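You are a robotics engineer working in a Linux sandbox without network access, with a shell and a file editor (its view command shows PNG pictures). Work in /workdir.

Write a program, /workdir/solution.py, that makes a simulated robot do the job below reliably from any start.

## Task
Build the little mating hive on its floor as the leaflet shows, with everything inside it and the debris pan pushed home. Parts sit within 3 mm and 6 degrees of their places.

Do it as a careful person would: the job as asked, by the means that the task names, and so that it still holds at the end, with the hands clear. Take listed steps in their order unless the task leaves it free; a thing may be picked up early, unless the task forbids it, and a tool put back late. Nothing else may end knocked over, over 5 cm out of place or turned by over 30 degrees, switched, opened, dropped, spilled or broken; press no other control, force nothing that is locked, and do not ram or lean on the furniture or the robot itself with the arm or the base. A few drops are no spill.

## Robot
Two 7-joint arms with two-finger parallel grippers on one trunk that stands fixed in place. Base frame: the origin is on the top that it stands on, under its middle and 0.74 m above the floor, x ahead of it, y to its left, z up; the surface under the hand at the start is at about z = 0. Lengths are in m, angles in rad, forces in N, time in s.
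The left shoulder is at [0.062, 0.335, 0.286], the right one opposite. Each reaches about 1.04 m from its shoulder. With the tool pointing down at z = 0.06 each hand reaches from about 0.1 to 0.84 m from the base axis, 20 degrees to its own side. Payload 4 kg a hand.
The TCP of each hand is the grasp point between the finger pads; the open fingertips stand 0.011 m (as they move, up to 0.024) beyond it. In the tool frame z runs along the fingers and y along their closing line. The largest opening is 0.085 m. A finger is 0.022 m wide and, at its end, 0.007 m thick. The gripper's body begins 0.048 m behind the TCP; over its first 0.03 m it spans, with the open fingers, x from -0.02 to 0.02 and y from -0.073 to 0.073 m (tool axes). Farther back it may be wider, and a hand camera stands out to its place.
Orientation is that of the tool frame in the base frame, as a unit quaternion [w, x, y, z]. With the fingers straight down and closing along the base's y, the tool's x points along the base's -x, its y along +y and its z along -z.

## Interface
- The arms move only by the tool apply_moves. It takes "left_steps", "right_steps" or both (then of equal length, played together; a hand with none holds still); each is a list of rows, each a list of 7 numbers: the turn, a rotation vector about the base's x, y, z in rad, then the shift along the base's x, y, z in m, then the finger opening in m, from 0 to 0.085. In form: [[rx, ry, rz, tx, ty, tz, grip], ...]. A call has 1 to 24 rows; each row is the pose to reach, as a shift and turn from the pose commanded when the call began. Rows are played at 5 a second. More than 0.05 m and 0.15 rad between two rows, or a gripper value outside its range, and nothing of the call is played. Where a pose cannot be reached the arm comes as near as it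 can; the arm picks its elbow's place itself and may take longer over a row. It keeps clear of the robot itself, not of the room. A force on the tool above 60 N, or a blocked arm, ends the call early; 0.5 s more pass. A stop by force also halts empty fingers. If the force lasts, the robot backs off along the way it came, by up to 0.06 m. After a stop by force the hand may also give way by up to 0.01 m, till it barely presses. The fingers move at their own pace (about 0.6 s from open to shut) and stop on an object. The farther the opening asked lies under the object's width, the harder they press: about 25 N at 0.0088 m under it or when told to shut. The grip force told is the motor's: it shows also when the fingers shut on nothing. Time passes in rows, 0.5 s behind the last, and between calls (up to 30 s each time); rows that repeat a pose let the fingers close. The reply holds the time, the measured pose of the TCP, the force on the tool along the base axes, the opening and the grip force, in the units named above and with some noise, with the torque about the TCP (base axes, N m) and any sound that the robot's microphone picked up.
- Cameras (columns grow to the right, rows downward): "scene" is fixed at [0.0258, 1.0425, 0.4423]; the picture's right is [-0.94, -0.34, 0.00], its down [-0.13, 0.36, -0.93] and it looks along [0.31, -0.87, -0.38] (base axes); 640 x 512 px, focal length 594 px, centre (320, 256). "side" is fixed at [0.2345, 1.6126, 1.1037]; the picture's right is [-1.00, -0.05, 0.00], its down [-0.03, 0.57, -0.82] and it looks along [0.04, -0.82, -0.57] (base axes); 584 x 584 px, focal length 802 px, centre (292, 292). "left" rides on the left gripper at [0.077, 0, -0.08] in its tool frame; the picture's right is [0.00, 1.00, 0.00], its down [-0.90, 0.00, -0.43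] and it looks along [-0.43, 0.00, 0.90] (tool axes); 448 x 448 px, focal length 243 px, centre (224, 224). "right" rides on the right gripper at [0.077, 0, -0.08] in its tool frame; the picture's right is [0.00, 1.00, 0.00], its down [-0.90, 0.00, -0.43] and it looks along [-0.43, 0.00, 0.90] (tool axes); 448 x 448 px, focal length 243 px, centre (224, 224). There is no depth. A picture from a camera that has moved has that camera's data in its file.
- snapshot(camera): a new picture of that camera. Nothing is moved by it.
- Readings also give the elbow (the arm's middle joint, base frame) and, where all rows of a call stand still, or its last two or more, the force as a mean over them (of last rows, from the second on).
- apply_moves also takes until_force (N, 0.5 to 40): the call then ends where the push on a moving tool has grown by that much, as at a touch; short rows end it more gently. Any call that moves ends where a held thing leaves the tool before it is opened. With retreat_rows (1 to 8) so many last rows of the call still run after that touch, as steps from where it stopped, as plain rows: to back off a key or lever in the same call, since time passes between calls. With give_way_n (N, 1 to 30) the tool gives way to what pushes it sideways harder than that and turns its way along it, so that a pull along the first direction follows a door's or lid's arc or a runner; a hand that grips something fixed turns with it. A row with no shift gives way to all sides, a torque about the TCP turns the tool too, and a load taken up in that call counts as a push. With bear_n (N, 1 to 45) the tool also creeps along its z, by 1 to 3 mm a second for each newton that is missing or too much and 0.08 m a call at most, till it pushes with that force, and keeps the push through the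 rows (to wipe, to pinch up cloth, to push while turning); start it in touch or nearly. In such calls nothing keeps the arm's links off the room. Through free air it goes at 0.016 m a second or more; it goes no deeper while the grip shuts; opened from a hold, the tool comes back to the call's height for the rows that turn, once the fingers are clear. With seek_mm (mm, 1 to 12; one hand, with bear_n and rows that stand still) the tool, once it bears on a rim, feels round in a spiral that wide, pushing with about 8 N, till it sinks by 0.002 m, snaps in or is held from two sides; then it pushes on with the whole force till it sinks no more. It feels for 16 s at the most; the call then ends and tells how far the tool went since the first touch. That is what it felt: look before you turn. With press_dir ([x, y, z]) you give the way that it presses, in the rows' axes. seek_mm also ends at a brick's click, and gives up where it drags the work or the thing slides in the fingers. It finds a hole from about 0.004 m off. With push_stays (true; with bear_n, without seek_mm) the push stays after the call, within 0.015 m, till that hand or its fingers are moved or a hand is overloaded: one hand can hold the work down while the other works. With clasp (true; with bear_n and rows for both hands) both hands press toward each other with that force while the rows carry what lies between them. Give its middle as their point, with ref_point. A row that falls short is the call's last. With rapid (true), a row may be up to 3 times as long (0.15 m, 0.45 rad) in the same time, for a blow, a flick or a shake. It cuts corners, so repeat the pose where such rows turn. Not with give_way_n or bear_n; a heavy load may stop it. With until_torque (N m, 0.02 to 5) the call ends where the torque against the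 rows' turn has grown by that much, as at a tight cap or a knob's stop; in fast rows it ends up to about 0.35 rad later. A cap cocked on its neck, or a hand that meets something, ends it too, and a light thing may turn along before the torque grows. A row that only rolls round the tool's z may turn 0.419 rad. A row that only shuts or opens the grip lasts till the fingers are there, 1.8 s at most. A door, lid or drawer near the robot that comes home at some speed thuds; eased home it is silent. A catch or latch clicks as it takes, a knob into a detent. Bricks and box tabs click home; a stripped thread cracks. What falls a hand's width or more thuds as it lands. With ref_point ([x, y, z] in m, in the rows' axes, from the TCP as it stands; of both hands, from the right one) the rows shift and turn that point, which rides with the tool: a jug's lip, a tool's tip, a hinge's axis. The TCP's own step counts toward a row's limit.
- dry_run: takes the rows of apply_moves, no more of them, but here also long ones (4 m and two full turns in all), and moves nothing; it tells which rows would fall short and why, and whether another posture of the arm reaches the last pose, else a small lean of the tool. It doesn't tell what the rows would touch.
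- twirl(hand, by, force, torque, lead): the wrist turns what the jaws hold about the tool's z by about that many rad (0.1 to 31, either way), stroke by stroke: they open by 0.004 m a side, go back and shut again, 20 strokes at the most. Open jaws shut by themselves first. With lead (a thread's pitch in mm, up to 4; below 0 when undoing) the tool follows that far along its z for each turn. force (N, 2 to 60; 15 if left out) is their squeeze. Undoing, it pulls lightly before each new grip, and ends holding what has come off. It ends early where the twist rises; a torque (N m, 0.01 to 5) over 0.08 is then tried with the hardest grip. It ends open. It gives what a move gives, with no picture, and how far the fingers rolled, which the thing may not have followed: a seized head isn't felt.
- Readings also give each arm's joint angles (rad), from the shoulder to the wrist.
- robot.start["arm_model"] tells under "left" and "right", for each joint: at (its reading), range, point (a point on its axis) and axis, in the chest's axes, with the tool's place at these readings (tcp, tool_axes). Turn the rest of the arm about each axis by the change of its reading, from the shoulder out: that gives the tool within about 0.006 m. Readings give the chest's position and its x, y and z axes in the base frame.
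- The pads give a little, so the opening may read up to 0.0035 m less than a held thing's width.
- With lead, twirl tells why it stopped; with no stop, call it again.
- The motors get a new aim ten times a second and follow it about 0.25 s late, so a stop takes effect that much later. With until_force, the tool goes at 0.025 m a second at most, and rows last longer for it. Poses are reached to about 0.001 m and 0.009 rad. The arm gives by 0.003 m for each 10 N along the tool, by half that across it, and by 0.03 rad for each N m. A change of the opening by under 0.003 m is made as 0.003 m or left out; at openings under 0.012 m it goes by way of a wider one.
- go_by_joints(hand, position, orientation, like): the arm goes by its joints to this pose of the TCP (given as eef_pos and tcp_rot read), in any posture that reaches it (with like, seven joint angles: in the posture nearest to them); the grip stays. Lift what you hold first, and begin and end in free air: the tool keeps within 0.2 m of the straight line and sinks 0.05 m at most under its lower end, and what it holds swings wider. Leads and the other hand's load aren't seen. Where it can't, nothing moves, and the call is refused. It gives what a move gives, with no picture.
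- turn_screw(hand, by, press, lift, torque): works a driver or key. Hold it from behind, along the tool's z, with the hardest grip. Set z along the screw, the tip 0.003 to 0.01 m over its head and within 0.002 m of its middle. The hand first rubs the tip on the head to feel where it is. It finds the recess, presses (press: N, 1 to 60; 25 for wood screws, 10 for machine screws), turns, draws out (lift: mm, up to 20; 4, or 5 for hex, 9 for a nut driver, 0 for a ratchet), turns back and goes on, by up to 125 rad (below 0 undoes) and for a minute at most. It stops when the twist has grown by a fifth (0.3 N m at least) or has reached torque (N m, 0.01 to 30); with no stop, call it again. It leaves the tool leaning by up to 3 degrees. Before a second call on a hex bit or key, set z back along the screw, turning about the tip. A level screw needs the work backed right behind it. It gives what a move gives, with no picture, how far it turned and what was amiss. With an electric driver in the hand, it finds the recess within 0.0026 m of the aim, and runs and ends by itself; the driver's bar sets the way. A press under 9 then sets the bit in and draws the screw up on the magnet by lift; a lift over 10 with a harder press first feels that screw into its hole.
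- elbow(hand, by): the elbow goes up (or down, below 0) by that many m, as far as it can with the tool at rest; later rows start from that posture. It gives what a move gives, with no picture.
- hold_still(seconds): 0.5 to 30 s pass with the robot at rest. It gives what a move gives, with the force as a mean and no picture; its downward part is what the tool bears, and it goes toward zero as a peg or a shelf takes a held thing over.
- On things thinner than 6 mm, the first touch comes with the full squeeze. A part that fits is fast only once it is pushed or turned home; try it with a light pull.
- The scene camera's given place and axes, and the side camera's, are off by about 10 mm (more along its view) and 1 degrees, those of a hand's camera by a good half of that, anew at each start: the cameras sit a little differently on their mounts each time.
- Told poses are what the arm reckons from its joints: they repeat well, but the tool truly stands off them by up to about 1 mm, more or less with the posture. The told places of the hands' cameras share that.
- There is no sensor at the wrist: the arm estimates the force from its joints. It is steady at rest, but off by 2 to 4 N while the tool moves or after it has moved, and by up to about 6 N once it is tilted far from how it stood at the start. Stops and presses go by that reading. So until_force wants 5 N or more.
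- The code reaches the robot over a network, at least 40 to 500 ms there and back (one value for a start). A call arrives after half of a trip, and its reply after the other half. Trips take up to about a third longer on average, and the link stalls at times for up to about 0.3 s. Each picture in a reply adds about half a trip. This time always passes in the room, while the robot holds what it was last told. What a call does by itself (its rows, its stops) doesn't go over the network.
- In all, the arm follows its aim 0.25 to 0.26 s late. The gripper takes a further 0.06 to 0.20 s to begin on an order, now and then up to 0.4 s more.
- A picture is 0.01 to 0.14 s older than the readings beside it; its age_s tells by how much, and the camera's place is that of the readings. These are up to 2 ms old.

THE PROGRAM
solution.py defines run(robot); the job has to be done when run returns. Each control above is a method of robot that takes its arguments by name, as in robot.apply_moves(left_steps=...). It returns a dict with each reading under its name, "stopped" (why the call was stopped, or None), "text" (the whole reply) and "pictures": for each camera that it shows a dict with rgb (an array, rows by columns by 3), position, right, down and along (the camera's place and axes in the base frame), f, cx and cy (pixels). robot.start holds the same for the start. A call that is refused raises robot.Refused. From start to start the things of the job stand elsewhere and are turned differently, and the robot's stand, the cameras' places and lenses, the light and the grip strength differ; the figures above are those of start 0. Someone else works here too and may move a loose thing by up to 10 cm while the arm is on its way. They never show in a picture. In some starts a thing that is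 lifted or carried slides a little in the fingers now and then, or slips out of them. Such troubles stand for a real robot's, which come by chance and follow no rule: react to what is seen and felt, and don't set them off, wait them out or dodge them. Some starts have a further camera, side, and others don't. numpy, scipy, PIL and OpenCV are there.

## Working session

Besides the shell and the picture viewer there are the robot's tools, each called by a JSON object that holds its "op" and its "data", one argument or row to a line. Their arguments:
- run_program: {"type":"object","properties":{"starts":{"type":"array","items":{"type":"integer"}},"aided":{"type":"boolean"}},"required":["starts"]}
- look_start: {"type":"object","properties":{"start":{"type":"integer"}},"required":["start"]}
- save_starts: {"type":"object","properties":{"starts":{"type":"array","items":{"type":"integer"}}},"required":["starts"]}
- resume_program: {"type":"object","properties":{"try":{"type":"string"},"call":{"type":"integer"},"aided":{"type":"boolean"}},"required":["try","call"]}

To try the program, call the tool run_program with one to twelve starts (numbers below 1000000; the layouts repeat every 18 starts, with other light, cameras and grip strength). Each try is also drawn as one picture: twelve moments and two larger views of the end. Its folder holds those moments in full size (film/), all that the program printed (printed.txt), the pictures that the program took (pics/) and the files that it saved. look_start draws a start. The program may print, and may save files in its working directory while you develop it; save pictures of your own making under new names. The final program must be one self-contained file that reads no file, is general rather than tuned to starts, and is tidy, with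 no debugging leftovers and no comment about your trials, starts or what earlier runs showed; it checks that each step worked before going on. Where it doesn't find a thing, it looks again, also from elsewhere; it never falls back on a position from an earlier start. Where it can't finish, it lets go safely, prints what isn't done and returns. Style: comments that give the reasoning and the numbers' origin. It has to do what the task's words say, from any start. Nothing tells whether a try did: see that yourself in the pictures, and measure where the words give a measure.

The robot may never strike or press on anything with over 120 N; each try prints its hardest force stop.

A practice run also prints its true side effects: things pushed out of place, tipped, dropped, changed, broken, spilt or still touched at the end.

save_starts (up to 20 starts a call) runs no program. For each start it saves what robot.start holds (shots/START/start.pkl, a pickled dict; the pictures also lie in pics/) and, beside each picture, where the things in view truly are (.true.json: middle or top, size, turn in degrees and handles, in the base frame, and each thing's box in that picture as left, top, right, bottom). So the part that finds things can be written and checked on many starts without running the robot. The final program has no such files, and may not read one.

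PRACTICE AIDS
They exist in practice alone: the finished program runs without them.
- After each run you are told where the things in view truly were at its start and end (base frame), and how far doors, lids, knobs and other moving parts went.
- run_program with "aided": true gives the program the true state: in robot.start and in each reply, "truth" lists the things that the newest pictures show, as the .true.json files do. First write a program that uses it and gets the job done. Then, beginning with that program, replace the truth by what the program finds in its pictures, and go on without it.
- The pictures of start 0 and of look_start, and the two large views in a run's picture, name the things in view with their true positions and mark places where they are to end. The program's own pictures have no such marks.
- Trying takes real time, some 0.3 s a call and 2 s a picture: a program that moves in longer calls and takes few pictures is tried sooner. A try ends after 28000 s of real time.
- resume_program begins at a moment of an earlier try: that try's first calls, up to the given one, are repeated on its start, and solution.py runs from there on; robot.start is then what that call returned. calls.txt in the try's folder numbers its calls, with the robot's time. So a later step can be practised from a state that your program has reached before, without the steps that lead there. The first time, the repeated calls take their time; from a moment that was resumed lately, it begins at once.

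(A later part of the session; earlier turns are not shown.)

```bash
cd /workdir && cat src/h_transfer.py; sed -n 1,230p src/i_job.py
```

```text
# ----------------------------------------------------------------------------
# The leaflet's steps.
# ----------------------------------------------------------------------------
class Step:
    """How one part goes into a seat, given in the frame of a thing of the shape `on` (None: the table).

    turns: in how many ways round it fits.  entry: how many mm above the seat the close fit
    begins.  drop: how many mm above the seat it is let go, where the fingers can't follow.
    free: the places (mm from the seat) by which it comes, the nearest first.
    """

    def __init__(self, shape, seat, on=FLOOR, turns=2, entry=0, drop=0, free=None):
        self.shape, self.seat, self.on, self.entry, self.drop = shape, seat, on, entry, drop
        self.seats = [seat @ flat(0, 0, 2 * np.pi * i / turns) for i in range(turns)]
        # The part is lined up 4 mm over a close fit, or 12 mm over the table.  It comes there from 25 mm over the pins.
        free = free or [EZ * (max(159 - seat[2, 3] / MM, entry + 25) if on in (FLOOR, None) else entry + 55)]
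        self.offsets = np.array([EZ * drop, EZ * entry, EZ * (entry + 4 if entry else 12), *free]) * MM
        # The corners of the part that go in first.
        corners = shape.middle + shape.half * np.array(list(itertools.product((1, -1), repeat=3)))
        self.corners = corners[np.argsort(corners @ seat[2, :3])[:4]]

    def ways(self, frame):
        """For each way round: the part's poses from where it is let go out to free air."""
        return [frame @ np.array([shifted(seat, by) for by in self.offsets]) for seat in self.seats]


def seat(x, y, z, yaw=0.0):
    return flat(x * MM, y * MM, yaw, z * MM)


def set_down(part, at, host=None):
    """The step that puts the part on the table, or between the 22 mm pegs of its rack."""
    return Step(part.shape, at, host and host.shape, turns=1, entry=22 if host else 0)


# The pan is set down 8 mm before its slot, lifted till its nose is 10 mm inside, and pushed home.
PAN_BEFORE = Step(PAN, seat(0, -130, 0), turns=1, free=[(0, -8, 45)])
PAN_STARTED, PAN_HOME = seat(0, -111.7, 4), seat(0, -9.5, 4)
PAN_IN = Step(PAN, PAN_HOME, turns=1)
# The leaflet's order.  The seats are the middles of the grooves, pockets and notches.
STEPS = [
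    PAN_BEFORE,
    Step(FEEDER, seat(58.4, 0, DECK), entry=4),
    Step(CANDY, seat(0, 0, 2), FEEDER, entry=78, drop=56),
    Step(END_WALL, seat(98, 0, DECK, np.pi / 2), entry=100),
    Step(ENTRANCE_WALL, seat(-98, 0, DECK, np.pi / 2), entry=100),
    Step(SIDE_WALL, seat(0, 58, DECK), turns=1, entry=100),
    Step(SIDE_WALL, seat(0, -58, DECK), turns=1, entry=100),
    Step(EXCLUDER, seat(23.9, 0, DECK), entry=10),
    # Its pocket lies only 3 mm off the entrance wall, so the block comes in from outside.
    Step(BLOCK, seat(-111, 0, DECK), entry=4, free=[(-20, 0, 35), (-20, 0, 80)]),
    *(Step(FRAME, seat(x, 0, EAVES - 10 - 77), entry=10, drop=2.5) for x in (-0.1, -33.2, -66.1)),
    Step(CROWN, seat(0, 0, EAVES), turns=1, entry=8),
    Step(CELL, seat(-49.6, 0, 6 - 31), CROWN, turns=6, entry=31, drop=5),
    Step(ROOF, seat(0, 0, 117), entry=31),
]

# ----------------------------------------------------------------------------
# Choosing how a thing is taken from one place to another.
# ----------------------------------------------------------------------------
# How one grasp works out at one place: the arm's postures along the way, the
# opening of the jaws there, and the cost.
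Fit = collections.namedtuple("Fit", "way postures opening cost")
Transfer = collections.namedtuple("Transfer", "hand grasp take give cost")

# By how much the jaws open wider than the thing, with what that costs: to come down
# round a thing takes more room than to let go of it.
TO_TAKE = (24 * MM, 0), (14 * MM, 0.4), (8 * MM, 1.2)
TO_GIVE = (12 * MM, 0), (6 * MM, 0.2), (3.5 * MM, 0.6)


def fits(rig, hand, part, way, choices, margins, standing_at=None, least=0.0):
    """Those of the grasps that work all along a way of the part's poses, each with its Fit.

    The way starts where the part rests, and the open hand comes or goes straight above that.
    least is the room that the fingers must have; under 5 mm costs a little, under 1.5 mm much.
    """
    choices = list(choices)
    if not choices:
        return {}
    tools = way @ np.array([grasp.tool for grasp in choices])[:, None]
    widths = np.array([grasp.width for grasp in choices])
    leans = np.arccos(np.clip(-tools[:, 0, 2, 2], -1, 1))
    costs = np.where(leans < 1.35, (leans / 0.55) ** 2, np.inf)
    space = rig.space(hand, [part], whole=False)
    space.load, space.gap = NO_BALLS, WIDE / 2
    resting = Thing(part.name, part.shape, way[0] if standing_at is None else standing_at)
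    lifts = raised(np.eye(4), [0, 0.012, 0.025, 0.05, 0.08])
    openings = np.zeros(len(choices))
    for width in np.unique(widths):
        these = np.flatnonzero((widths == width) & np.isfinite(costs))
        above = lifts @ tools[these, :1]
        closed = np.minimum.reduce([
            room_from_things(placed(tools[these], finger_balls(width)), space.things).min(1),
            room_from_things(placed(np.hstack([above, tools[these]]), HAND_BALLS), space.things).min(1) - 2 * MM,
            room_from_things(placed(above, HAND_BALLS), [resting]).min(1) - 2 * MM])
        best = np.full(len(these), np.inf)
        for margin, cost in margins:
            todo = np.flatnonzero((best > cost + 0.3) & (closed > least))
            opening = min(width + margin, WIDE)
            balls = placed(above[todo], finger_balls(opening))
            room = np.minimum(room_from_things(balls, space.things).min(1), closed[todo])
            # Beside the thing itself the open fingers have only the room that their opening gives.
            feasible = (room > least) & (room_from_things(balls, [resting]).min(1) > MM)
            total = np.where(feasible, cost + 150 * (5 * MM - room).clip(0) + 2000 * (1.5 * MM - room).clip(0), np.inf)
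            openings[these[todo[total < best[todo]]]] = opening
            best[todo] = np.minimum(best[todo], total)
        costs[these] += best
    good = np.flatnonzero(np.isfinite(costs))
    postures, arm_costs = space.postures(tools[good])
    return {choices[i]: Fit(way, q, openings[i], costs[i] + cost)
            for i, q, cost in zip(good, postures, arm_costs) if np.isfinite(cost)}


def cheapest(tables):
    """For each grasp the best of its fits in several tables, each table with an added cost."""
    best = {}
    for table, extra in tables:
        for grasp, found in table.items():
            if grasp not in best or found.cost + extra < best[grasp].cost:
                best[grasp] = found._replace(cost=found.cost + extra)
    return best


def takings(rig, hand, part, at):
    """The grasps by which the hand can pick the part up from a pose.

    It is lifted clear of everything (150 mm) if the arm reaches that far, else of the
    racks' pegs.  A light thing that lies at the end of the arm's reach may also be met
    askew, since the closing jaws square it up.
    """
    choices = GRASPS[part.shape]
    high = fits(rig, hand, part, raised(at, [0, 0.07, 0.15]), choices, TO_TAKE)
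    rest = [grasp for grasp in choices if grasp not in high]
    tables = [(high, 0), (fits(rig, hand, part, raised(at, [0, 0.05]), rest, TO_TAKE), 0.8)]
    if part.shape in (BLOCK, CANDY) and not any(table for table, _ in tables):
        for askew in np.linspace(-0.55, 0.55, 12):
            way = raised(pose(at[:3, 3], turn(EZ * askew) @ at[:3, :3]), [0, 0.05])
            tables.append((fits(rig, hand, part, way, choices, [(45 * MM, 0), (30 * MM, 0.3)], at), 1 + 4 * abs(askew)))
    return cheapest(tables)


def givings(rig, hand, part, ways, choices, **limits):
    """Those of the grasps by which the hand can bring the part to the end of one of these ways."""
    return cheapest([(fits(rig, hand, part, way, choices, TO_GIVE, **limits), 0) for way in ways])


def best_transfer(rig, part, ways, takes):
    """The best way to bring the part along one of these ways, given each hand's takings; or None."""
    found = []
    for hand, take in takes.items():
        for grasp, give in givings(rig, hand, part, ways, take).items():
            swing = np.linalg.norm((take[grasp].postures[-1] - give.postures[-1]) * LEVERS)
            found.append(Transfer(hand, grasp, take[grasp], give, grasp.cost + take[grasp].cost + give.cost + 0.2 * swing))
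    return min(found, key=lambda transfer: transfer.cost, default=None)


def reach_cost(rig, points):
    """For points on the table: how far each is outside the ring round an arm's column in
    which that arm works easily from above; summed over the arms, with the better one doubled."""
    spans = np.array([np.linalg.norm(points[..., :2] - hand.arm.shoulder[:2], axis=-1) for hand in rig.hands])
    outside = (0.30 - spans).clip(0) + (spans - 0.62).clip(0)
    return outside.sum(0) + outside.min(0)


def free_places(rig, thing, balls, others, wanted, turns):
    """Upright poses on a 25 mm grid at which these balls of the thing lie on the table and
    touch nothing, with a cost that grows as room and reach fall short."""
    grid = np.mgrid[0.1:0.8:0.025, -0.5:0.5:0.025].reshape(2, -1).T
    rotations = np.array([flat(0, 0, yaw) for yaw in np.arange(turns) * 2 * np.pi / turns])
    poses = np.tile(rotations, (len(grid), 1, 1))
    poses[:, :2, 3] = np.repeat(grid, turns, 0)
    poses = np.vstack([[thing.T], poses])
    poses = poses[reach_cost(rig, poses[:, :3, 3]) < 0.45]
    robot = np.vstack([POLE_BALLS] + [hand.column() for hand in rig.hands])
    costs = []
    for i in range(0, len(poses), 500):
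        spread = placed(poses[i:i + 500], balls)
        room = np.minimum(room_from_things(spread, others, table=False), room_from_balls(spread, robot) - 0.02)
        on_table = rig.world.on_table(spread[..., :2].reshape(-1, 2), 0.01).reshape(len(spread), -1).all(1)
        costs.append(np.where(on_table & (room > 6 * MM), 3 * (1 - room / wanted).clip(0) ** 2, np.inf)
                     + 10 * reach_cost(rig, spread).mean(1))
    costs = np.concatenate(costs)
    return poses[np.isfinite(costs)], costs[np.isfinite(costs)]


def spread_out(poses, costs):
    """The upright poses, cheapest first, leaving out those within 60 mm and 35 degrees of a cheaper one."""
    poses = poses[np.argsort(costs)]
    while len(poses):
        yield poses[0]
        far = np.linalg.norm(poses[:, :2, 3] - poses[0, :2, 3], axis=1) > 0.06
        poses = poses[far | (poses[:, :2, 0] @ poses[0, :2, 0] < math.cos(0.6))]

# ----------------------------------------------------------------------------
# The job.
# ----------------------------------------------------------------------------
DOWN = np.diag([-1.0, 1, -1])
# How far under a thing's width the jaws are sent: 10 mm gives the full grip.
SQUEEZE = {CANDY: 3 * MM}
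# The things that stand safely on the bare table.
STABLE = FLOOR, PAN, FEEDER, CANDY, BLOCK, CROWN, CELL, ROOF
# Till the walls are found the arms keep between their own columns, and within 0.75 m.
CAGE = Shape(mirrored(box(900, (400, 900), (0, 1500), PLAIN), 1) + box((750, 900), 400, (0, 1500), PLAIN), spacing=1.0)
GROUND = Thing("ground", None, np.eye(4))
TRIES = 8
# The slot is 14 mm high and the pan 12: the heights over its bottom at which the pan is tried.
PAN_LIFTS = 1.4 * MM, 2.2 * MM, 0.6 * MM, 3 * MM


def slab(height):
    """Stands for whatever hasn't been seen yet."""
    return Thing("unseen", Shape(box(1500, 1500, (0, height), PLAIN), spacing=1.0), np.eye(4))


class Job:
    def __init__(self, robot):
        self.world = World()
        self.rig = Rig(robot, self.world)
        self.floor = self.world.floor
        self.built, self.site, self.witness, self.pan_tries = [], None, None, 0
        # Of the held part: the step that puts it back, and whether it is to be set down and taken afresh.
        self.origin, self.staging = None, False
        self.failures = collections.Counter()

    # ---- Looking round ----

    def survey(self):
        """Find everything, and learn the cameras' mounts from it."""
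        world, rig = self.world, self.rig
        # Till the table has been seen, the hands stay high and the limbs over 200 mm.
        world.scene = [slab(200)]
        views = []
        for hand in rig.hands:
            rig.rise(hand, 0.42)
        # The hand that is farthest over on the other's side goes first.
        order = sorted(rig.hands, key=lambda h: h.T[1, 3] * np.sign(h.arm.shoulder[1]))
        for hand in order:
            posture = hand.arm.solve(pose((0.33, 0.2 * np.sign(hand.arm.shoulder[1]), 0.45), DOWN), 0)[0][0]
            rig.travel(hand, np.r_[posture[:6], 2.4 * np.sign(hand.q[6])])
        for hand in order:
            start = hand.q
            for quarter in range(4):
                rig.swing(hand, start - quarter * np.pi / 2 * np.sign(start[6]) * np.eye(7)[6])
                views.append(rig.picture(hand))
            hand.camera.learn_table(views[-4:])
        world.scene = []
        world.find(world.room, views)
        self.first_calibration(views)
        self.search([world.room, world.floor, world.wall_rack, world.frame_rack, world.crown, world.pan, world.roof,
                     world.feeder, world.candy, world.block, world.cell], views, [world.stand])
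        # Close and slanting views of the floor fix the mounts along their lines of sight.
        corners = carry(self.floor.T, FLOOR.balls[:12, :3])
        for hand in order:
            for side in 1, -1:
                wanted = unit(EZ + side * 0.7 * EY)
                views.append(rig.look(corners, 0.27, [hand], lambda directions: 3 * (1 - directions @ wanted)))
        views = [view for view in views if view]
        self.calibrate(views)
        for thing in world.crown, *world.side_walls:
            world.orient(thing, views, world.scene)

    def first_calibration(self, views):
        """Learn the mounts roughly from the floor, which has the most edges, wherever it seems to be."""
        world, floor = self.world, self.floor
        floor.T = np.eye(4)
        for floor.T in likely_places(views, world.scene, [floor], world.on_table, 3):
            world.admit(floor)
            world.orient(floor, views, world.scene)
            if self.calibrate(views):
                return
            world.forget(floor)
            for view in views:
                view.camera.error, view.slip = np.zeros((2, 6))

    def calibrate(self, views):
        """Learn the mounts from the floor, then from all that is known; tells whether the floor showed."""
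        world = self.world
        locked = careful_fit(views, world.scene, {self.floor: standing(10 * MM, 0.1)}, [[self.floor]], mounts=True)
        world.orient(self.floor, locked, world.scene)
        parts = [thing for thing in world.scene if thing.shape in GRASPS]
        free = {thing.on or thing: standing(10 * MM, 0.1) for thing in parts}
        for thing in free:
            world.confirm(thing, views, False)
        free.update({thing: standing(0.5 * MM, 0.01) for thing in parts if thing.on})
        fit(views, world.scene, free, parts, (3, 2, 2, 1.5, 1.5, 1.5), mounts=True)
        for view in locked:
            view.camera.doubt = 2 * MM
        for view in views:
            view.mask_robot()
        return bool(locked)

    def search(self, things, views, optional=(), near=None):
        """Find these things in the views, looking further where the table has been seen worst."""
        world, rig = self.world, self.rig
        places = np.mgrid[-0.3:1.15:0.04, -1:1:0.04, 0.02:1].reshape(3, -1).T
        for _ in range(12):
            for thing in [*things, *optional]:
                if thing not in world.scene and views:
                    world.find(thing, views, near)
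            lost = [thing for thing in things if thing not in world.scene]
            spots = places[world.on_table(places[:, :2], 0.04)]
            spots = spots[room_from_things(np.c_[spots + 0.03 * EZ, 0 * spots[:, 0]][:, None], world.scene) > 0.03]
            spots = spots[room_from_balls(np.c_[spots, 0 * spots[:, 0]][:, None], np.vstack([POLE_BALLS] + [h.column() for h in rig.hands])) > 0.01]
            seen = np.zeros(len(spots))
            for view in views:
                points = carry(inverse(view.T), spots)
                seen += view.visible(points, world.scene) * (0.6 / np.linalg.norm(points, axis=1)) ** 2
            need = np.exp(-seen) * (1 if near is None else np.exp(-np.linalg.norm(spots - near[0], axis=1) ** 2 / near[1] ** 2))
            if not lost:
                return
            apart_squared = ((spots[:, None] - spots) ** 2).sum(2)
            middle = (np.exp(-apart_squared / 0.15 ** 2) @ need).argmax()
            patch = spots[np.argsort(apart_squared[middle] / need)[:12]]
            for hand in rig.hands:
                rig.rise(hand, 0.2 + (2 * hand.load.shape.radius if hand.load else 0))
            unseen = [slab(150)] + [Thing("unseen walls", CAGE, np.eye(4))] * (world.room not in world.scene)
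            world.scene += unseen
            view = rig.look(patch + 0.15 * EZ, 0.25)
            world.scene = world.scene[:-len(unseen)]
            views += [view] if view else []
            places = places if view else places[np.linalg.norm(places - spots[middle], axis=1) > 0.15]
        raise Trouble("not found: " + ", ".join(thing.name for thing in lost))

    # ---- Choosing where to build ----

    def unplaced(self, shape):
        return [thing for thing in self.world.things if thing.shape is shape and thing not in self.built]

    def host(self, step):
        """The thing that has the step's seat."""
        return next((thing for thing in self.world.things if thing.shape is step.on), GROUND)

    def ways(self, step):
        return step.ways(self.host(step).T)

    def takes(self, part, at=None):
        """Each hand's ways to take the part; those that have failed before are dearer."""
        return {hand: {grasp: found._replace(cost=found.cost + self.failures[hand, part] + self.failures[hand, grasp])
                       for grasp, found in takings(self.rig, hand, part, part.T if at is None else at).items()}
                for hand in self.rig.hands}

    def rehearse(self, site, takes, limit):
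        """What all the steps would cost with the floor at this site, as far as the limit."""
        poses = [(thing, thing.on, thing.at) for thing in self.world.things]
        self.floor.T, total, left = site, 0, list(takes)
        for step in STEPS:
            part = next(part for part in left if part.shape is step.shape)
            left.remove(part)
            ways = self.ways(step)
            transfer = best_transfer(self.rig, part, ways, takes[part])
            if transfer is None:
                # A part can be set down and taken afresh, if only some grasp brings it to its seat.
                possible = any(givings(self.rig, hand, part, ways, GRASPS[part.shape]) for hand in self.rig.hands)
                total += 12 if possible and part.shape in STABLE else 40 if possible else np.inf
            else:
                total += min(transfer.cost, 12)
            part.on, part.at = self.host(step), step.seat
            if total > limit:
                break
        for thing, thing.on, thing.at in poses:
            pass
        return total

    def choose_site(self):
        """Where to build: where the floor is, if the job can be done there, else on free table.

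        It needs room all round, and 150 mm before the slot for the pan and the hand that brings it.
        """
        world, rig = self.world, self.rig
        parts = [thing for thing in world.things if thing.shape in GRASPS and thing is not self.floor]
        takes = {part: self.takes(part) for part in parts}
        pan_way = [chain((x, -0.075, 0.008), (x, -0.19, 0.008), 0.012) for x in (-0.05, 0, 0.05)]
        hands_over = [(0, -0.215, 0.02, 0.01), (0, -0.215, 0.11, 0.03), (-0.13, 0, 0.13, 0.03)]
        balls = np.vstack([FLOOR.balls[:40] * [1, 1, 1, 0], *pan_way, hands_over])
        others = [thing for thing in world.scene if thing not in (self.floor, world.pan)]
        poses, costs = free_places(rig, self.floor, balls, others, 0.05, 24)
        clear = room_from_things(placed(poses, FLOOR.balls), [world.pan], table=False) > 0.01
        here = self.floor.T
        # Moving the floor is reckoned as dear as setting a part down on the way.
        best, chosen = np.inf, here
        if len(poses) and np.array_equal(poses[0], here):
            best = self.rehearse(here, takes, np.inf) - 8
        NOTE("site here", here, best, len(poses))
        floor_takes = self.takes(self.floor)
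        for site in itertools.islice(spread_out(poses[clear], costs[clear]), 8):
            if best < 22:
                break
            transfer = best_transfer(rig, self.floor, self.ways(set_down(self.floor, site)), floor_takes)
            total = np.inf if transfer is None else transfer.cost + self.rehearse(site, takes, best - transfer.cost)
            NOTE("site", site, transfer and transfer.cost, total)
            if total < best:
                best, chosen = total, site
        if best == np.inf:
            raise Trouble("no place on the table has room to build in")
        return chosen

    # ---- Measuring ----

    def locate(self, hand, part):
        """Bring the part's pose, and its neighbours', up to date from the hand's camera."""
        world = self.world
        views = [self.rig.picture(hand)]
        base = part.on or part
        if not world.find(base, views, (base.middle(), MOVED), True):
            raise Trouble(f"the {base.name} isn't where it was")
        if part.on:
            free = {base: standing(MM, 0.01), part: ASKEW if base is self.floor else IN_RACK}
            fit(views, world.scene, free, family(base, world.scene))
            if part.shape is SIDE_WALL:
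                world.orient(part, views, world.scene)
            NOTE("racked", part.name, part.T, support(views, world.scene, [part]))
        world.refresh(views, part.middle(), [base])

    def pictures(self, hand):
        return [self.rig.picture(h) for h in (hand, self.witness) if h]

    def measure(self, views, part, host=GROUND, doubt=ASKEW):
        """Fit the part, held or just let go, and the host with all on it to the views; tells the part's support."""
        world, base, hand = self.world, host.on or host, self.holder()
        if hand and not hand.holds():
            raise Trouble(f"the {part.name} has slipped out")
        group = [thing for thing in family(base, world.scene) if thing is not part and base is not GROUND]
```

```bash
cd /workdir && sed -n 230,707p src/i_job.py
```

```text
        group = [thing for thing in family(base, world.scene) if thing is not part and base is not GROUND]
        free = {thing: standing(5 * MM, 0.05) if thing is base else SEATED for thing in group}
        free[part] = IN_JAWS if hand else doubt
        for afresh in False, True:
            was = part.at, base.T
            base.T = level(base.T)
            if hand:
                hand.square_load()
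            careful_fit(views, world.scene, free, [things for things in ([part], group) if things])
            found, ground = support(views, world.scene, [part]), support(views, world.scene, group)
            NOTE("measure", part.name, inverse(host.T) @ part.T, "in hand", (part.at - was[0])[:3, 3] * 1000, "base", (base.T - was[1])[:3, 3] * 1000,
                 np.array(found), np.array(ground), [round(support([v], world.scene, [part]).edges, 2) for v in views])
            moved, slid = ground.length > 300 and ground.edges < 0.45, hand and found.score < FAIR
            if afresh or not (moved or slid):
                break
            if moved and not world.find(base, views, (base.middle(), MOVED)):
                raise Trouble(f"the {base.name} isn't where it was")
            if slid:
                world.follow(part, views)
        if hand and missing(found, part.shape):
            raise Trouble(f"the {part.name} isn't seen in the jaws")
        return found

    def call_witness(self, hand, points, postures, anew=False):
        """Bring the other hand's camera to where it sees these points, clear of the hand's postures.

        A picture tells little along its line of sight.  The holder's own camera looks along
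        the pads, so the witness looks across them; anew, it looks square to how it did before.
        """
        rig = self.rig
        across = unit([side * hand.T[:3, 1] + 0.7 * EZ for side in (1, -1)])
        before = unit((rig.other(hand).T @ MOUNT)[:3, 3] - points.mean(0))

        def dislike(directions):
            sights = np.linspace(0.01, 0.2, 20)[:, None, None, None] * directions[:, None] + points
            hidden = room_from_balls(np.concatenate([sights, 0 * sights[..., :1]], -1).transpose(1, 2, 0, 3), holder) < 2 * MM
            return 3 * (abs(directions @ before) if anew else 1 - (directions @ across.T).max(1)) + 2 * hidden.mean(1)

        holder = hand.arm.balls(postures[len(postures) // 2], hand.gap)[0]
        keep_off = hand.arm.balls(postures, WIDE, hand.load_balls()).reshape(-1, 4) + [0, 0, 0, 0.015]
        self.witness = rig.aim_camera(points, 0.15 + np.linalg.norm(points[0] - points.mean(0)), [rig.other(hand)], dislike, keep_off)
        NOTE("witness", self.witness and (inverse(self.floor.T) @ self.witness.T @ MOUNT)[:3, 3] * 1000)

    # ---- Taking ----

    def grip(self, part, transfer):
        """Close the jaws on the part.  It is looked at twice on the way down, in case it has been moved."""
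        rig, hand, grasp, plan = self.rig, transfer.hand, transfer.grasp, transfer.take
        NOTE("TAKE", part.name, hand.name, "lean", np.degrees(np.arccos(-grasp.tool[2, 2])), grasp.tool[:3, 3] * 1000, grasp.tool[:3, 1], "open", plan.opening * 1000, "cost", transfer.cost)
        planned, self.witness, hand.grasp = part.T, None, grasp
        on_part = inverse(planned) @ plan.way[0] @ grasp.tool
        rig.make_way(hand, plan.postures)
        rig.travel(hand, plan.postures[-1], plan.opening)
        try:
            for height in (plan.way[-1] - plan.way[0])[2, 3], 0.04, 0:
                if rig.line(hand, shifted(part.T @ on_part, EZ * height), until_force=7):
                    raise Trouble(f"the hand met something on its way to the {part.name}")
                if height:
                    self.locate(hand, part)
                    if differ(part.T, planned, 8 * MM, 0.12):
                        raise Trouble(f"the {part.name} has moved")
            rig.jaws(hand, grasp.width - SQUEEZE.get(part.shape, 10 * MM))
            NOTE("gap", hand.gap * 1000, "of", grasp.width * 1000)
            if not hand.holds():
                rig.jaws(hand, plan.opening)
                raise Trouble(f"the jaws missed the {part.name}")
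        except Trouble:
            rig.rise(hand, (plan.way[-1] @ grasp.tool)[2, 3])
            raise
        self.origin = None if part.on is self.floor else set_down(part, part.at, part.on)

    def take(self, part, transfer):
        """Pick the part up, and see how it lies in the jaws."""
        rig, hand, way = self.rig, transfer.hand, transfer.take.way
        self.grip(part, transfer)
        hand.take_over(part)
        hand.square_load((0, 1, 0, 1, 0, 1))
        start, gripped, hand.grasp = hand.aim, part.at, hand.grasp_as_it_is()
        for height, row in (0.035, 0.007), ((way[-1] - way[0])[2, 3], 0.02):
            if rig.line(hand, shifted(start, EZ * height), row) or not hand.holds():
                raise Trouble(f"the {part.name} didn't come up")
        self.measure(self.pictures(hand), part)
        # A part that has slid toward the fingertips is put back and gripped afresh.
        slide = np.linalg.norm((part.at @ inverse(gripped))[:3, 3])
        NOTE("lifted", slide * 1000, np.degrees(apart(part.at, gripped)[1]))
        if slide > 6 * MM and self.origin:
            self.insert(hand, self.origin)
            raise Trouble(f"the {part.name} slid in the jaws")

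    def held_fit(self, hand, step):
        """The best way to bring what the hand holds, as it lies there, to the step's seat."""
        grasp = hand.grasp_as_it_is()
        return givings(self.rig, hand, hand.load, self.ways(step), [grasp], least=-2 * MM).get(grasp)

    def let_go(self, hand, opening, carrier):
        """Open the jaws and go straight up; the part stays on the carrier (None: the table)."""
        hand.hand_over(carrier)
        self.rig.jaws(hand, opening)
        start = hand.aim
        self.rig.line(hand, shifted(start, EZ * 0.03), 0.008)
        self.rig.line(hand, shifted(start, EZ * 0.08))

    # ---- Fitting a part ----

    def insert(self, hand, step):
        """Bring the held part down into the step's seat and let go of it."""
        rig, part, host = self.rig, hand.load, self.host(step)
        plan = self.held_fit(hand, step)
        if plan is None:
            raise Trouble(f"the {part.name} can't be brought there as it is held")
        end, mouth, hover, *free = inverse(host.T) @ plan.way
        planned, full = plan.way[0] @ inverse(part.at), (mouth - end)[2, 3]
        # A part that is to touch down is sent 1.5 mm too far.  The first 6 mm show whether it enters.
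        deepest = full + 1.5 * MM * (step.drop == 0)
        first = min(deepest, 6 * MM)

        def tool(at, depth=0.0):
            return host.T @ shifted(at, -depth * EZ) @ inverse(part.at)

        def depth():
            """How far the highest of the leading corners has come past the mouth."""
            return (carry(mouth, step.corners) - carry(inverse(host.T) @ part.T, step.corners))[:, 2].min()

        def gauge(twice=False):
            views = self.pictures(hand)
            if twice and self.witness:
                self.call_witness(hand, carry(host.T @ hover, step.corners), plan.postures, anew=True)
                views += self.pictures(None)
            self.measure(views, part, host)

        def enter():
            for attempt in range(8):
                # The broad parts hide their seats from the holder's camera.
                gauge(twice=part.shape in (CROWN, ROOF) or attempt % 2)
                # The pictures may be off by a few tenths of a millimetre, which is all the
                # play that the grooves have: so further tries scatter ever more widely.
                scatter = DICE.normal(0, 0.3 * MM * attempt ** 0.5, 3) * [1, 1, 0]
                rig.home_in(hand, tool(shifted(hover, scatter)), carry(part.at, step.corners), EZ)
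                NOTE("lined up", attempt, inverse(host.T) @ part.T)
                stopped = rig.line(hand, shifted(hand.aim, -EZ * (first + (hover - mouth)[2, 3])), MM, until_force=6)
                # A part that lands on a rim may slide or turn in the jaws unfelt.
                gauge()
                NOTE("entered", bool(stopped), depth() * 1000, hand.force)
                if depth() > min(full, first) - 2 * MM:
                    return
                rig.line(hand, tool(hover), 4 * MM)
            self.staging = True
            raise Trouble(f"the {part.name} won't go in")

        def sink():
            for _ in range(3):
                if depth() < full - 8 * MM:
                    rig.line(hand, tool(mouth, full - 4 * MM), until_force=10)
                if depth() > full - 8 * MM:
                    rig.line(hand, tool(mouth, deepest), MM, until_force=7)
                NOTE("seated", depth() * 1000, inverse(host.T) @ part.T, hand.force)
                if depth() < full - 2 * MM:
                    gauge()
                if depth() > full - 2 * MM:
                    return
                rig.line(hand, tool(mouth, depth() - 3 * MM), 2 * MM)
            raise Trouble(f"the {part.name} sticks")

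        self.witness = None
        rig.make_way(hand, plan.postures)
        rig.travel(hand, plan.postures[-1])
        if host is not GROUND:
            self.call_witness(hand, carry(host.T @ hover, step.corners), plan.postures)
        gauge()
        if differ(tool(end), planned, 10 * MM, 0.12):
            raise Trouble(f"the way for the {part.name} has to be planned anew")
        try:
            for at in (*free[::-1], hover):
                if rig.line(hand, tool(at), until_force=8):
                    raise Trouble(f"the {part.name} met something on its way")
            if step.entry == 0:
                # One camera tells heights poorly, but the table is felt.
                rig.line(hand, tool(end, 8 * MM), 1.5 * MM, until_force=6)
            else:
                enter()
                if deepest > first:
                    sink()
        except Trouble:
            for at in [hover] * int(depth() > -4 * MM) + free:
                rig.line(hand, tool(at))
            raise
        self.let_go(hand, plan.opening, None if host is GROUND or step is PAN_BEFORE else host.on or host)
        # The part has sunk from where it was let go to its seat's level.
        part.T = level(part.T, host.T @ step.seat)

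    # ---- The pan ----

    def pan_within(self, side, angle, nearest, farthest):
        """Whether the pan lies this well in line with its slot, with its nose between these depths in it."""
        at = inverse(self.floor.T) @ self.world.pan.T
        depth = at[1, 3] + PAN.most[1] - FLOOR.least[1]
        return abs(at[0, 3]) < side and abs(yaw_of(at)) < angle and nearest < depth < farthest

    def pan_started(self):
        return self.pan_within(5 * MM, 0.1, 4 * MM, 0.12)

    def start_pan(self):
        """Lift the pan from before its slot and put its nose in.

        The slot leaves 1 mm of play each way, and the loose floor gives way to a miss unfelt.
        Pictures tell heights no better than that, but a lift from the table is exact.
        """
        rig, pan, floor = self.rig, self.world.pan, self.floor
        inside = shifted(PAN_STARTED, EZ * PAN_LIFTS[self.pan_tries % len(PAN_LIFTS)])
        before, nose = shifted(inside, -14 * MM * EY), np.array([PAN.most * [side, 1, 0.2] for side in (1, -1)])
        transfer = best_transfer(rig, pan, [floor.T @ np.array([inside, before])], self.takes(pan))
        if transfer is None:
            raise Trouble("no hand can bring the debris pan into its slot")
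        self.grip(pan, transfer)
        hand, self.pan_tries = transfer.hand, self.pan_tries + 1
        try:
            self.call_witness(hand, carry(pan.T, nose), np.array([hand.q, *transfer.give.postures]))
            pan.T = level(pan.T)
            self.measure(self.pictures(hand), pan, floor, standing(3 * MM, 0.05))
            hand.take_over(pan)
            # The pads lay the knob flat against themselves, but leave it turned as it is.
            pan.at = pose(rotation=turn(np.cross(pan.at[:3, 2], unit(pan.at[:3, 2] * [1, 0, 1])))) @ pan.at
            hand.grasp = hand.grasp_as_it_is()
            NOTE("pan gripped", inverse(floor.T) @ pan.T)
            rig.line(hand, shifted(hand.aim, EZ * inside[2, 3]), 2 * MM)
            rig.home_in(hand, level(floor.T) @ before @ inverse(pan.at), carry(pan.at, nose), floor.T[:3, 1])
            NOTE("lined up", inverse(floor.T) @ pan.T)
            rig.line(hand, shifted(hand.aim, (floor.T @ (inside - before))[:3, 3]), 2 * MM, until_force=6)
            self.measure(self.pictures(hand), pan, floor)
            if not self.pan_started():
                rig.line(hand, shifted(hand.aim, -8 * MM * floor.T[:3, 1]), 4 * MM)
                rig.line(hand, shifted(hand.aim, -EZ * inside[2, 3]), 2 * MM, until_force=6)
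                raise Trouble("the debris pan missed its slot")
        finally:
            self.let_go(hand, transfer.give.opening, None)
            pan.T = level(pan.T)

    def push_home(self):
        """Push the pan by its knob to the back of the slot, where the floor gives way by a few mm; tells the hand."""
        rig, pan = self.rig, self.world.pan
        start = shifted(PAN_HOME, EY * ((inverse(self.floor.T) @ pan.T - PAN_HOME)[1, 3] - 3 * MM))
        places = np.array([PAN_HOME, start, shifted(start, 0.06 * EZ)])
        options = [(plan, grasp, hand) for hand in rig.hands
                   for grasp, plan in fits(rig, hand, pan, self.floor.T @ places, PUSHES, [(0, 0)]).items()]
        if not options:
            raise Trouble("no hand reaches the debris pan's knob")
        plan, grasp, hand = min(options, key=lambda option: option[0].cost + np.linalg.norm((option[0].postures[-1] - option[2].q) * LEVERS))
        NOTE("PUSH", hand.name, grasp.tool[:3, 3] * 1000, plan.cost)
        expected, self.witness = pan.T, None if self.witness is hand else self.witness
        rig.make_way(hand, plan.postures)
        rig.travel(hand, plan.postures[-1])
        self.seen_near(self.pictures(hand), pan, self.floor)
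        if not self.pan_started() or math.dist(pan.T[:2, 3], expected[:2, 3]) > 4 * MM:
            raise Trouble("the debris pan isn't where it was let go")
        rig.jaws(hand, grasp.width)
        home, behind, _ = self.floor.T @ places @ grasp.tool
        inward = self.floor.T[:3, 1]
        try:
            if rig.line(hand, behind, until_force=7):
                raise Trouble("the hand met something on its way to the debris pan")
            rig.line(hand, shifted(home, 7 * MM * inward), 3 * MM, until_force=12)
            pan.on, pan.at = self.floor, PAN_HOME
            rig.line(hand, shifted(hand.aim, -10 * MM * inward))
        finally:
            rig.line(hand, shifted(hand.aim, 0.08 * EZ))
            rig.jaws(hand, WIDE)
        return hand

    def place_pan(self):
        pan = self.world.pan
        if pan.on is self.floor and self.looks_seated(pan, PAN_IN):
            return
        if self.holder() or not self.pan_within(8 * MM, 0.15, -0.03, 0.12):
            self.settle_floor()
            self.locate(*self.deliver(PAN_BEFORE))
        if not self.pan_started():
            self.start_pan()
        self.check(self.pictures(self.push_home()), pan, PAN_IN)

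    # ---- Checking ----

    def seen_near(self, views, part, host, doubt=ASKEW):
        """Measure a part that has been let go; if it doesn't show where it should, it has to be looked for."""
        found = self.measure(views, part, host, doubt)
        if missing(found, part.shape):
            part.fix_to(None)
            self.world.forget(part)
            raise Trouble(f"the {part.name} isn't where it was let go")
        return found

    def check(self, views, part, step):
        """See that the part lies in the step's seat, and count it as built in."""
        host = self.host(step)
        found = self.seen_near(views, part, host, IN_SLOT if part.shape is PAN else ASKEW)
        distance, angle = min((apart(inverse(host.T) @ part.T, seat) for seat in step.seats), key=lambda found: found[1])
        NOTE("CHECK", part.name, distance * 1000, np.degrees(angle), np.array(found))
        # The job allows 3 mm and 6 degrees.  The candy has only to lie in the feeder.
        if part.shape is not CANDY and (distance > 2.7 * MM or angle > 0.08 and part.shape is not CELL):
            raise Trouble(f"the {part.name} sits {distance / MM:.1f} mm and {math.degrees(angle):.0f} degrees off its place")
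        self.built.append(part)

    def look_twice(self, part):
        """Pictures of the part from two directions, as square to each other as may be."""
        points, views = carry(part.T, part.shape.balls[:30, :3]), []
        for _ in range(2):
            sights = unit(np.reshape([view.T[:3, 3] - part.middle() for view in views], (-1, 3)))
            view = self.rig.look(points, 0.14 + part.shape.radius, None, lambda directions: 3 * abs(directions @ sights.T).sum(1))
            views += [view] if view else []
        return views

    def looks_seated(self, part, step):
        """Look afresh at a part that seemed to sit badly, before it is taken out again."""
        try:
            self.check(self.look_twice(part), part, step)
        except Trouble:
            if part not in self.world.scene:
                raise
        return part in self.built

    # ---- The whole ----

    def holder(self):
        return next((hand for hand in self.rig.hands if hand.load), None)

    def detour(self, part, takes, step=None, limit=np.inf):
        """The step to a free place on the table, and the transfer there; or twice None.

        With a step, the part must get on from there to that seat, at a cost under the limit.
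        """
        rig, options = self.rig, []
        others = [thing for thing in self.world.scene if thing is not part and thing.on is not part]
        for spot in itertools.islice(spread_out(*free_places(rig, part, part.shape.balls[:30], others, 0.07, 8)), 400):
            first = best_transfer(rig, part, self.ways(set_down(part, spot)), takes)
            second = first and best_transfer(rig, part, self.ways(step or set_down(part, spot)), self.takes(part, spot))
            if second:
                options.append((second.cost >= limit, first.cost + second.cost, set_down(part, spot), first))
            if len(options) == 8:
                break
        too_dear, _, aside, transfer = min(options, key=lambda option: option[:2], default=[True] * 4)
        return (None, None) if too_dear else (aside, transfer)

    def plan(self, step):
        """A part for the step, its transfer (or None), and whether that goes to the table first."""
        # One that sits badly in the hive comes before its spare twins.
        parts = self.unplaced(step.shape)
        parts = [part for part in parts if part.on is self.floor] or parts
        takes = {part: self.takes(part) for part in parts}
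        options = [(best_transfer(self.rig, part, self.ways(step), takes[part]), part) for part in parts]
        transfer, part = min(options, key=lambda option: option[0].cost if option[0] else np.inf)
        cost = transfer.cost if transfer else np.inf
        if part.shape in STABLE and any(takes[part].values()) and cost > 11:
            staging = self.detour(part, takes[part], step, cost - 6)[1]
            return part, staging or transfer, bool(staging)
        return part, transfer, False

    def fetch(self, step):
        """Take a part for the step, or else a loose part that is in its way; tells the hand."""
        world = self.world
        wanted, transfer, self.staging = part, _, _ = self.plan(step)
        ends = np.array([wanted.middle(), self.ways(step)[0][0, :3, 3]])
        for other in [thing for thing in world.scene if thing.shape in STABLE and thing.on is None and thing not in (wanted, self.floor)]:
            if transfer is None and other.shape.distance(carry(inverse(other.T), ends)).min() < 0.15:
                world.forget(other)
                freed = self.plan(step)[1]
                world.admit(other)
                part, transfer, self.staging = other, freed and self.detour(other, self.takes(other))[1], True
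        if transfer is None:
            raise Trouble(f"no hand can bring the {wanted.name} to its place")
        try:
            self.take(part, transfer)
        except Trouble:
            self.failures.update({(transfer.hand, part): 0.3, (transfer.hand, transfer.grasp): 0.3})
            raise
        return transfer.hand

    def put_aside(self, hand, step=None):
        """Set the held part where it can be taken afresh, for the step if there is one."""
        part, aside = hand.load, None
        if part.shape in STABLE:
            aside = self.detour(part, {hand: {hand.grasp_as_it_is(): Fit(None, hand.q[None], 0, 0)}}, step)[0]
        if not (aside or self.origin):
            raise Trouble(f"there is nowhere to put the {part.name}")
        self.insert(hand, aside or self.origin)
        self.locate(hand, part)

    def deliver(self, step):
        """Bring a part to the step's seat; tells the hand and the part."""
        hand = self.holder() or self.fetch(step)
        part = hand.load
        if self.staging or self.held_fit(hand, step) is None:
            self.put_aside(hand, step if part.shape is step.shape else None)
            raise Trouble(f"the {part.name} has to be taken afresh")
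        self.insert(hand, step)
        return hand, part

    def settle_floor(self):
        """Have the floor stand where the job can be done, also if someone has moved it."""
        def astray():
            return self.site is None or differ(self.floor.T, self.site, 0.03, 0.3)

        hand = self.holder()
        if hand is None and astray():
            self.site = self.choose_site()
        if hand.load is self.floor if hand else astray():
            self.locate(*self.deliver(set_down(self.floor, self.site)))

    def place(self, step):
        if not any(part.on is self.floor and self.looks_seated(part, step) for part in self.unplaced(step.shape)):
            hand, part = self.deliver(step)
            self.check(self.pictures(hand), part, step)

    def find_fallen(self, hand):
        """A part that has left the jaws has most likely dropped into the seat or the rack below it."""
        world, part = self.world, hand.load
        hand.hand_over(None)
        self.let_go(hand, hand.grasp.width + 12 * MM, None)
        seats = [(self.host(step), seat) for step in (self.origin, *STEPS) if step and step.shape is part.shape for seat in step.seats]
        below = [(host, host.T @ seat) for host, seat in seats if not differ(level(part.T, host.T @ seat), host.T @ seat, 0.025, 0.5)]
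        for host, part.T in below[:1]:
            part.fix_to(None if host is GROUND or part.shape is PAN else host.on or host)
            if self.measure(self.look_twice(part), part, host).score > FAIR:
                return
        part.fix_to(None)
        world.forget(part)

    def recover(self):
        """Look for what has been lost from the jaws or from sight."""
        world, hand = self.world, self.holder()
        if hand and not hand.holds():
            self.find_fallen(hand)
        lost = [thing for thing in world.things if thing.on is None and thing not in world.scene and thing is not world.stand]
        if lost:
            self.search(lost, [], near=(lost[0].middle(), 0.25))

    def persist(self, action, *arguments):
        """Try a step again after each trouble, up to TRIES times."""
        for attempt in range(TRIES):
            try:
                if attempt:
                    self.recover()
                return action(*arguments)
            except Trouble as trouble:
                last = trouble
                NOTE("TROUBLE", trouble)
        raise last

    def build(self):
        self.persist(self.survey)
        self.persist(self.place_pan)
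        for step in STEPS[1:]:
            self.persist(self.place, step)

    def stand_back(self):
        """Put down what is still held, and draw the arms up out of the way."""
        rig, hand = self.rig, self.holder()
        if hand and hand.holds():
            with contextlib.suppress(Trouble):
                self.put_aside(hand)
        if hand and hand.load:
            # With nowhere to take it, the part is lowered till it rests.
            if hand.holds():
                rig.line(hand, shifted(hand.aim, -EZ * hand.aim[2, 3]), until_force=6)
            self.let_go(hand, hand.grasp.width + 12 * MM, None)
        for hand in rig.hands:
            if self.floor in self.world.scene:
                rig.park(hand, np.array([[*self.floor.middle(), 0.25]]))


def run(robot):
    job = Job(robot)
    try:
        job.build()
    except Trouble as trouble:
        print(f"Stopped: {trouble}.")
    with contextlib.suppress(Trouble):
        job.stand_back()
    left = [thing.name for step in dict.fromkeys(step.shape for step in STEPS) for thing in job.unplaced(step)]
    print("Not in place: " + ", ".join(left) + "." if left else "The hive is built.")
```

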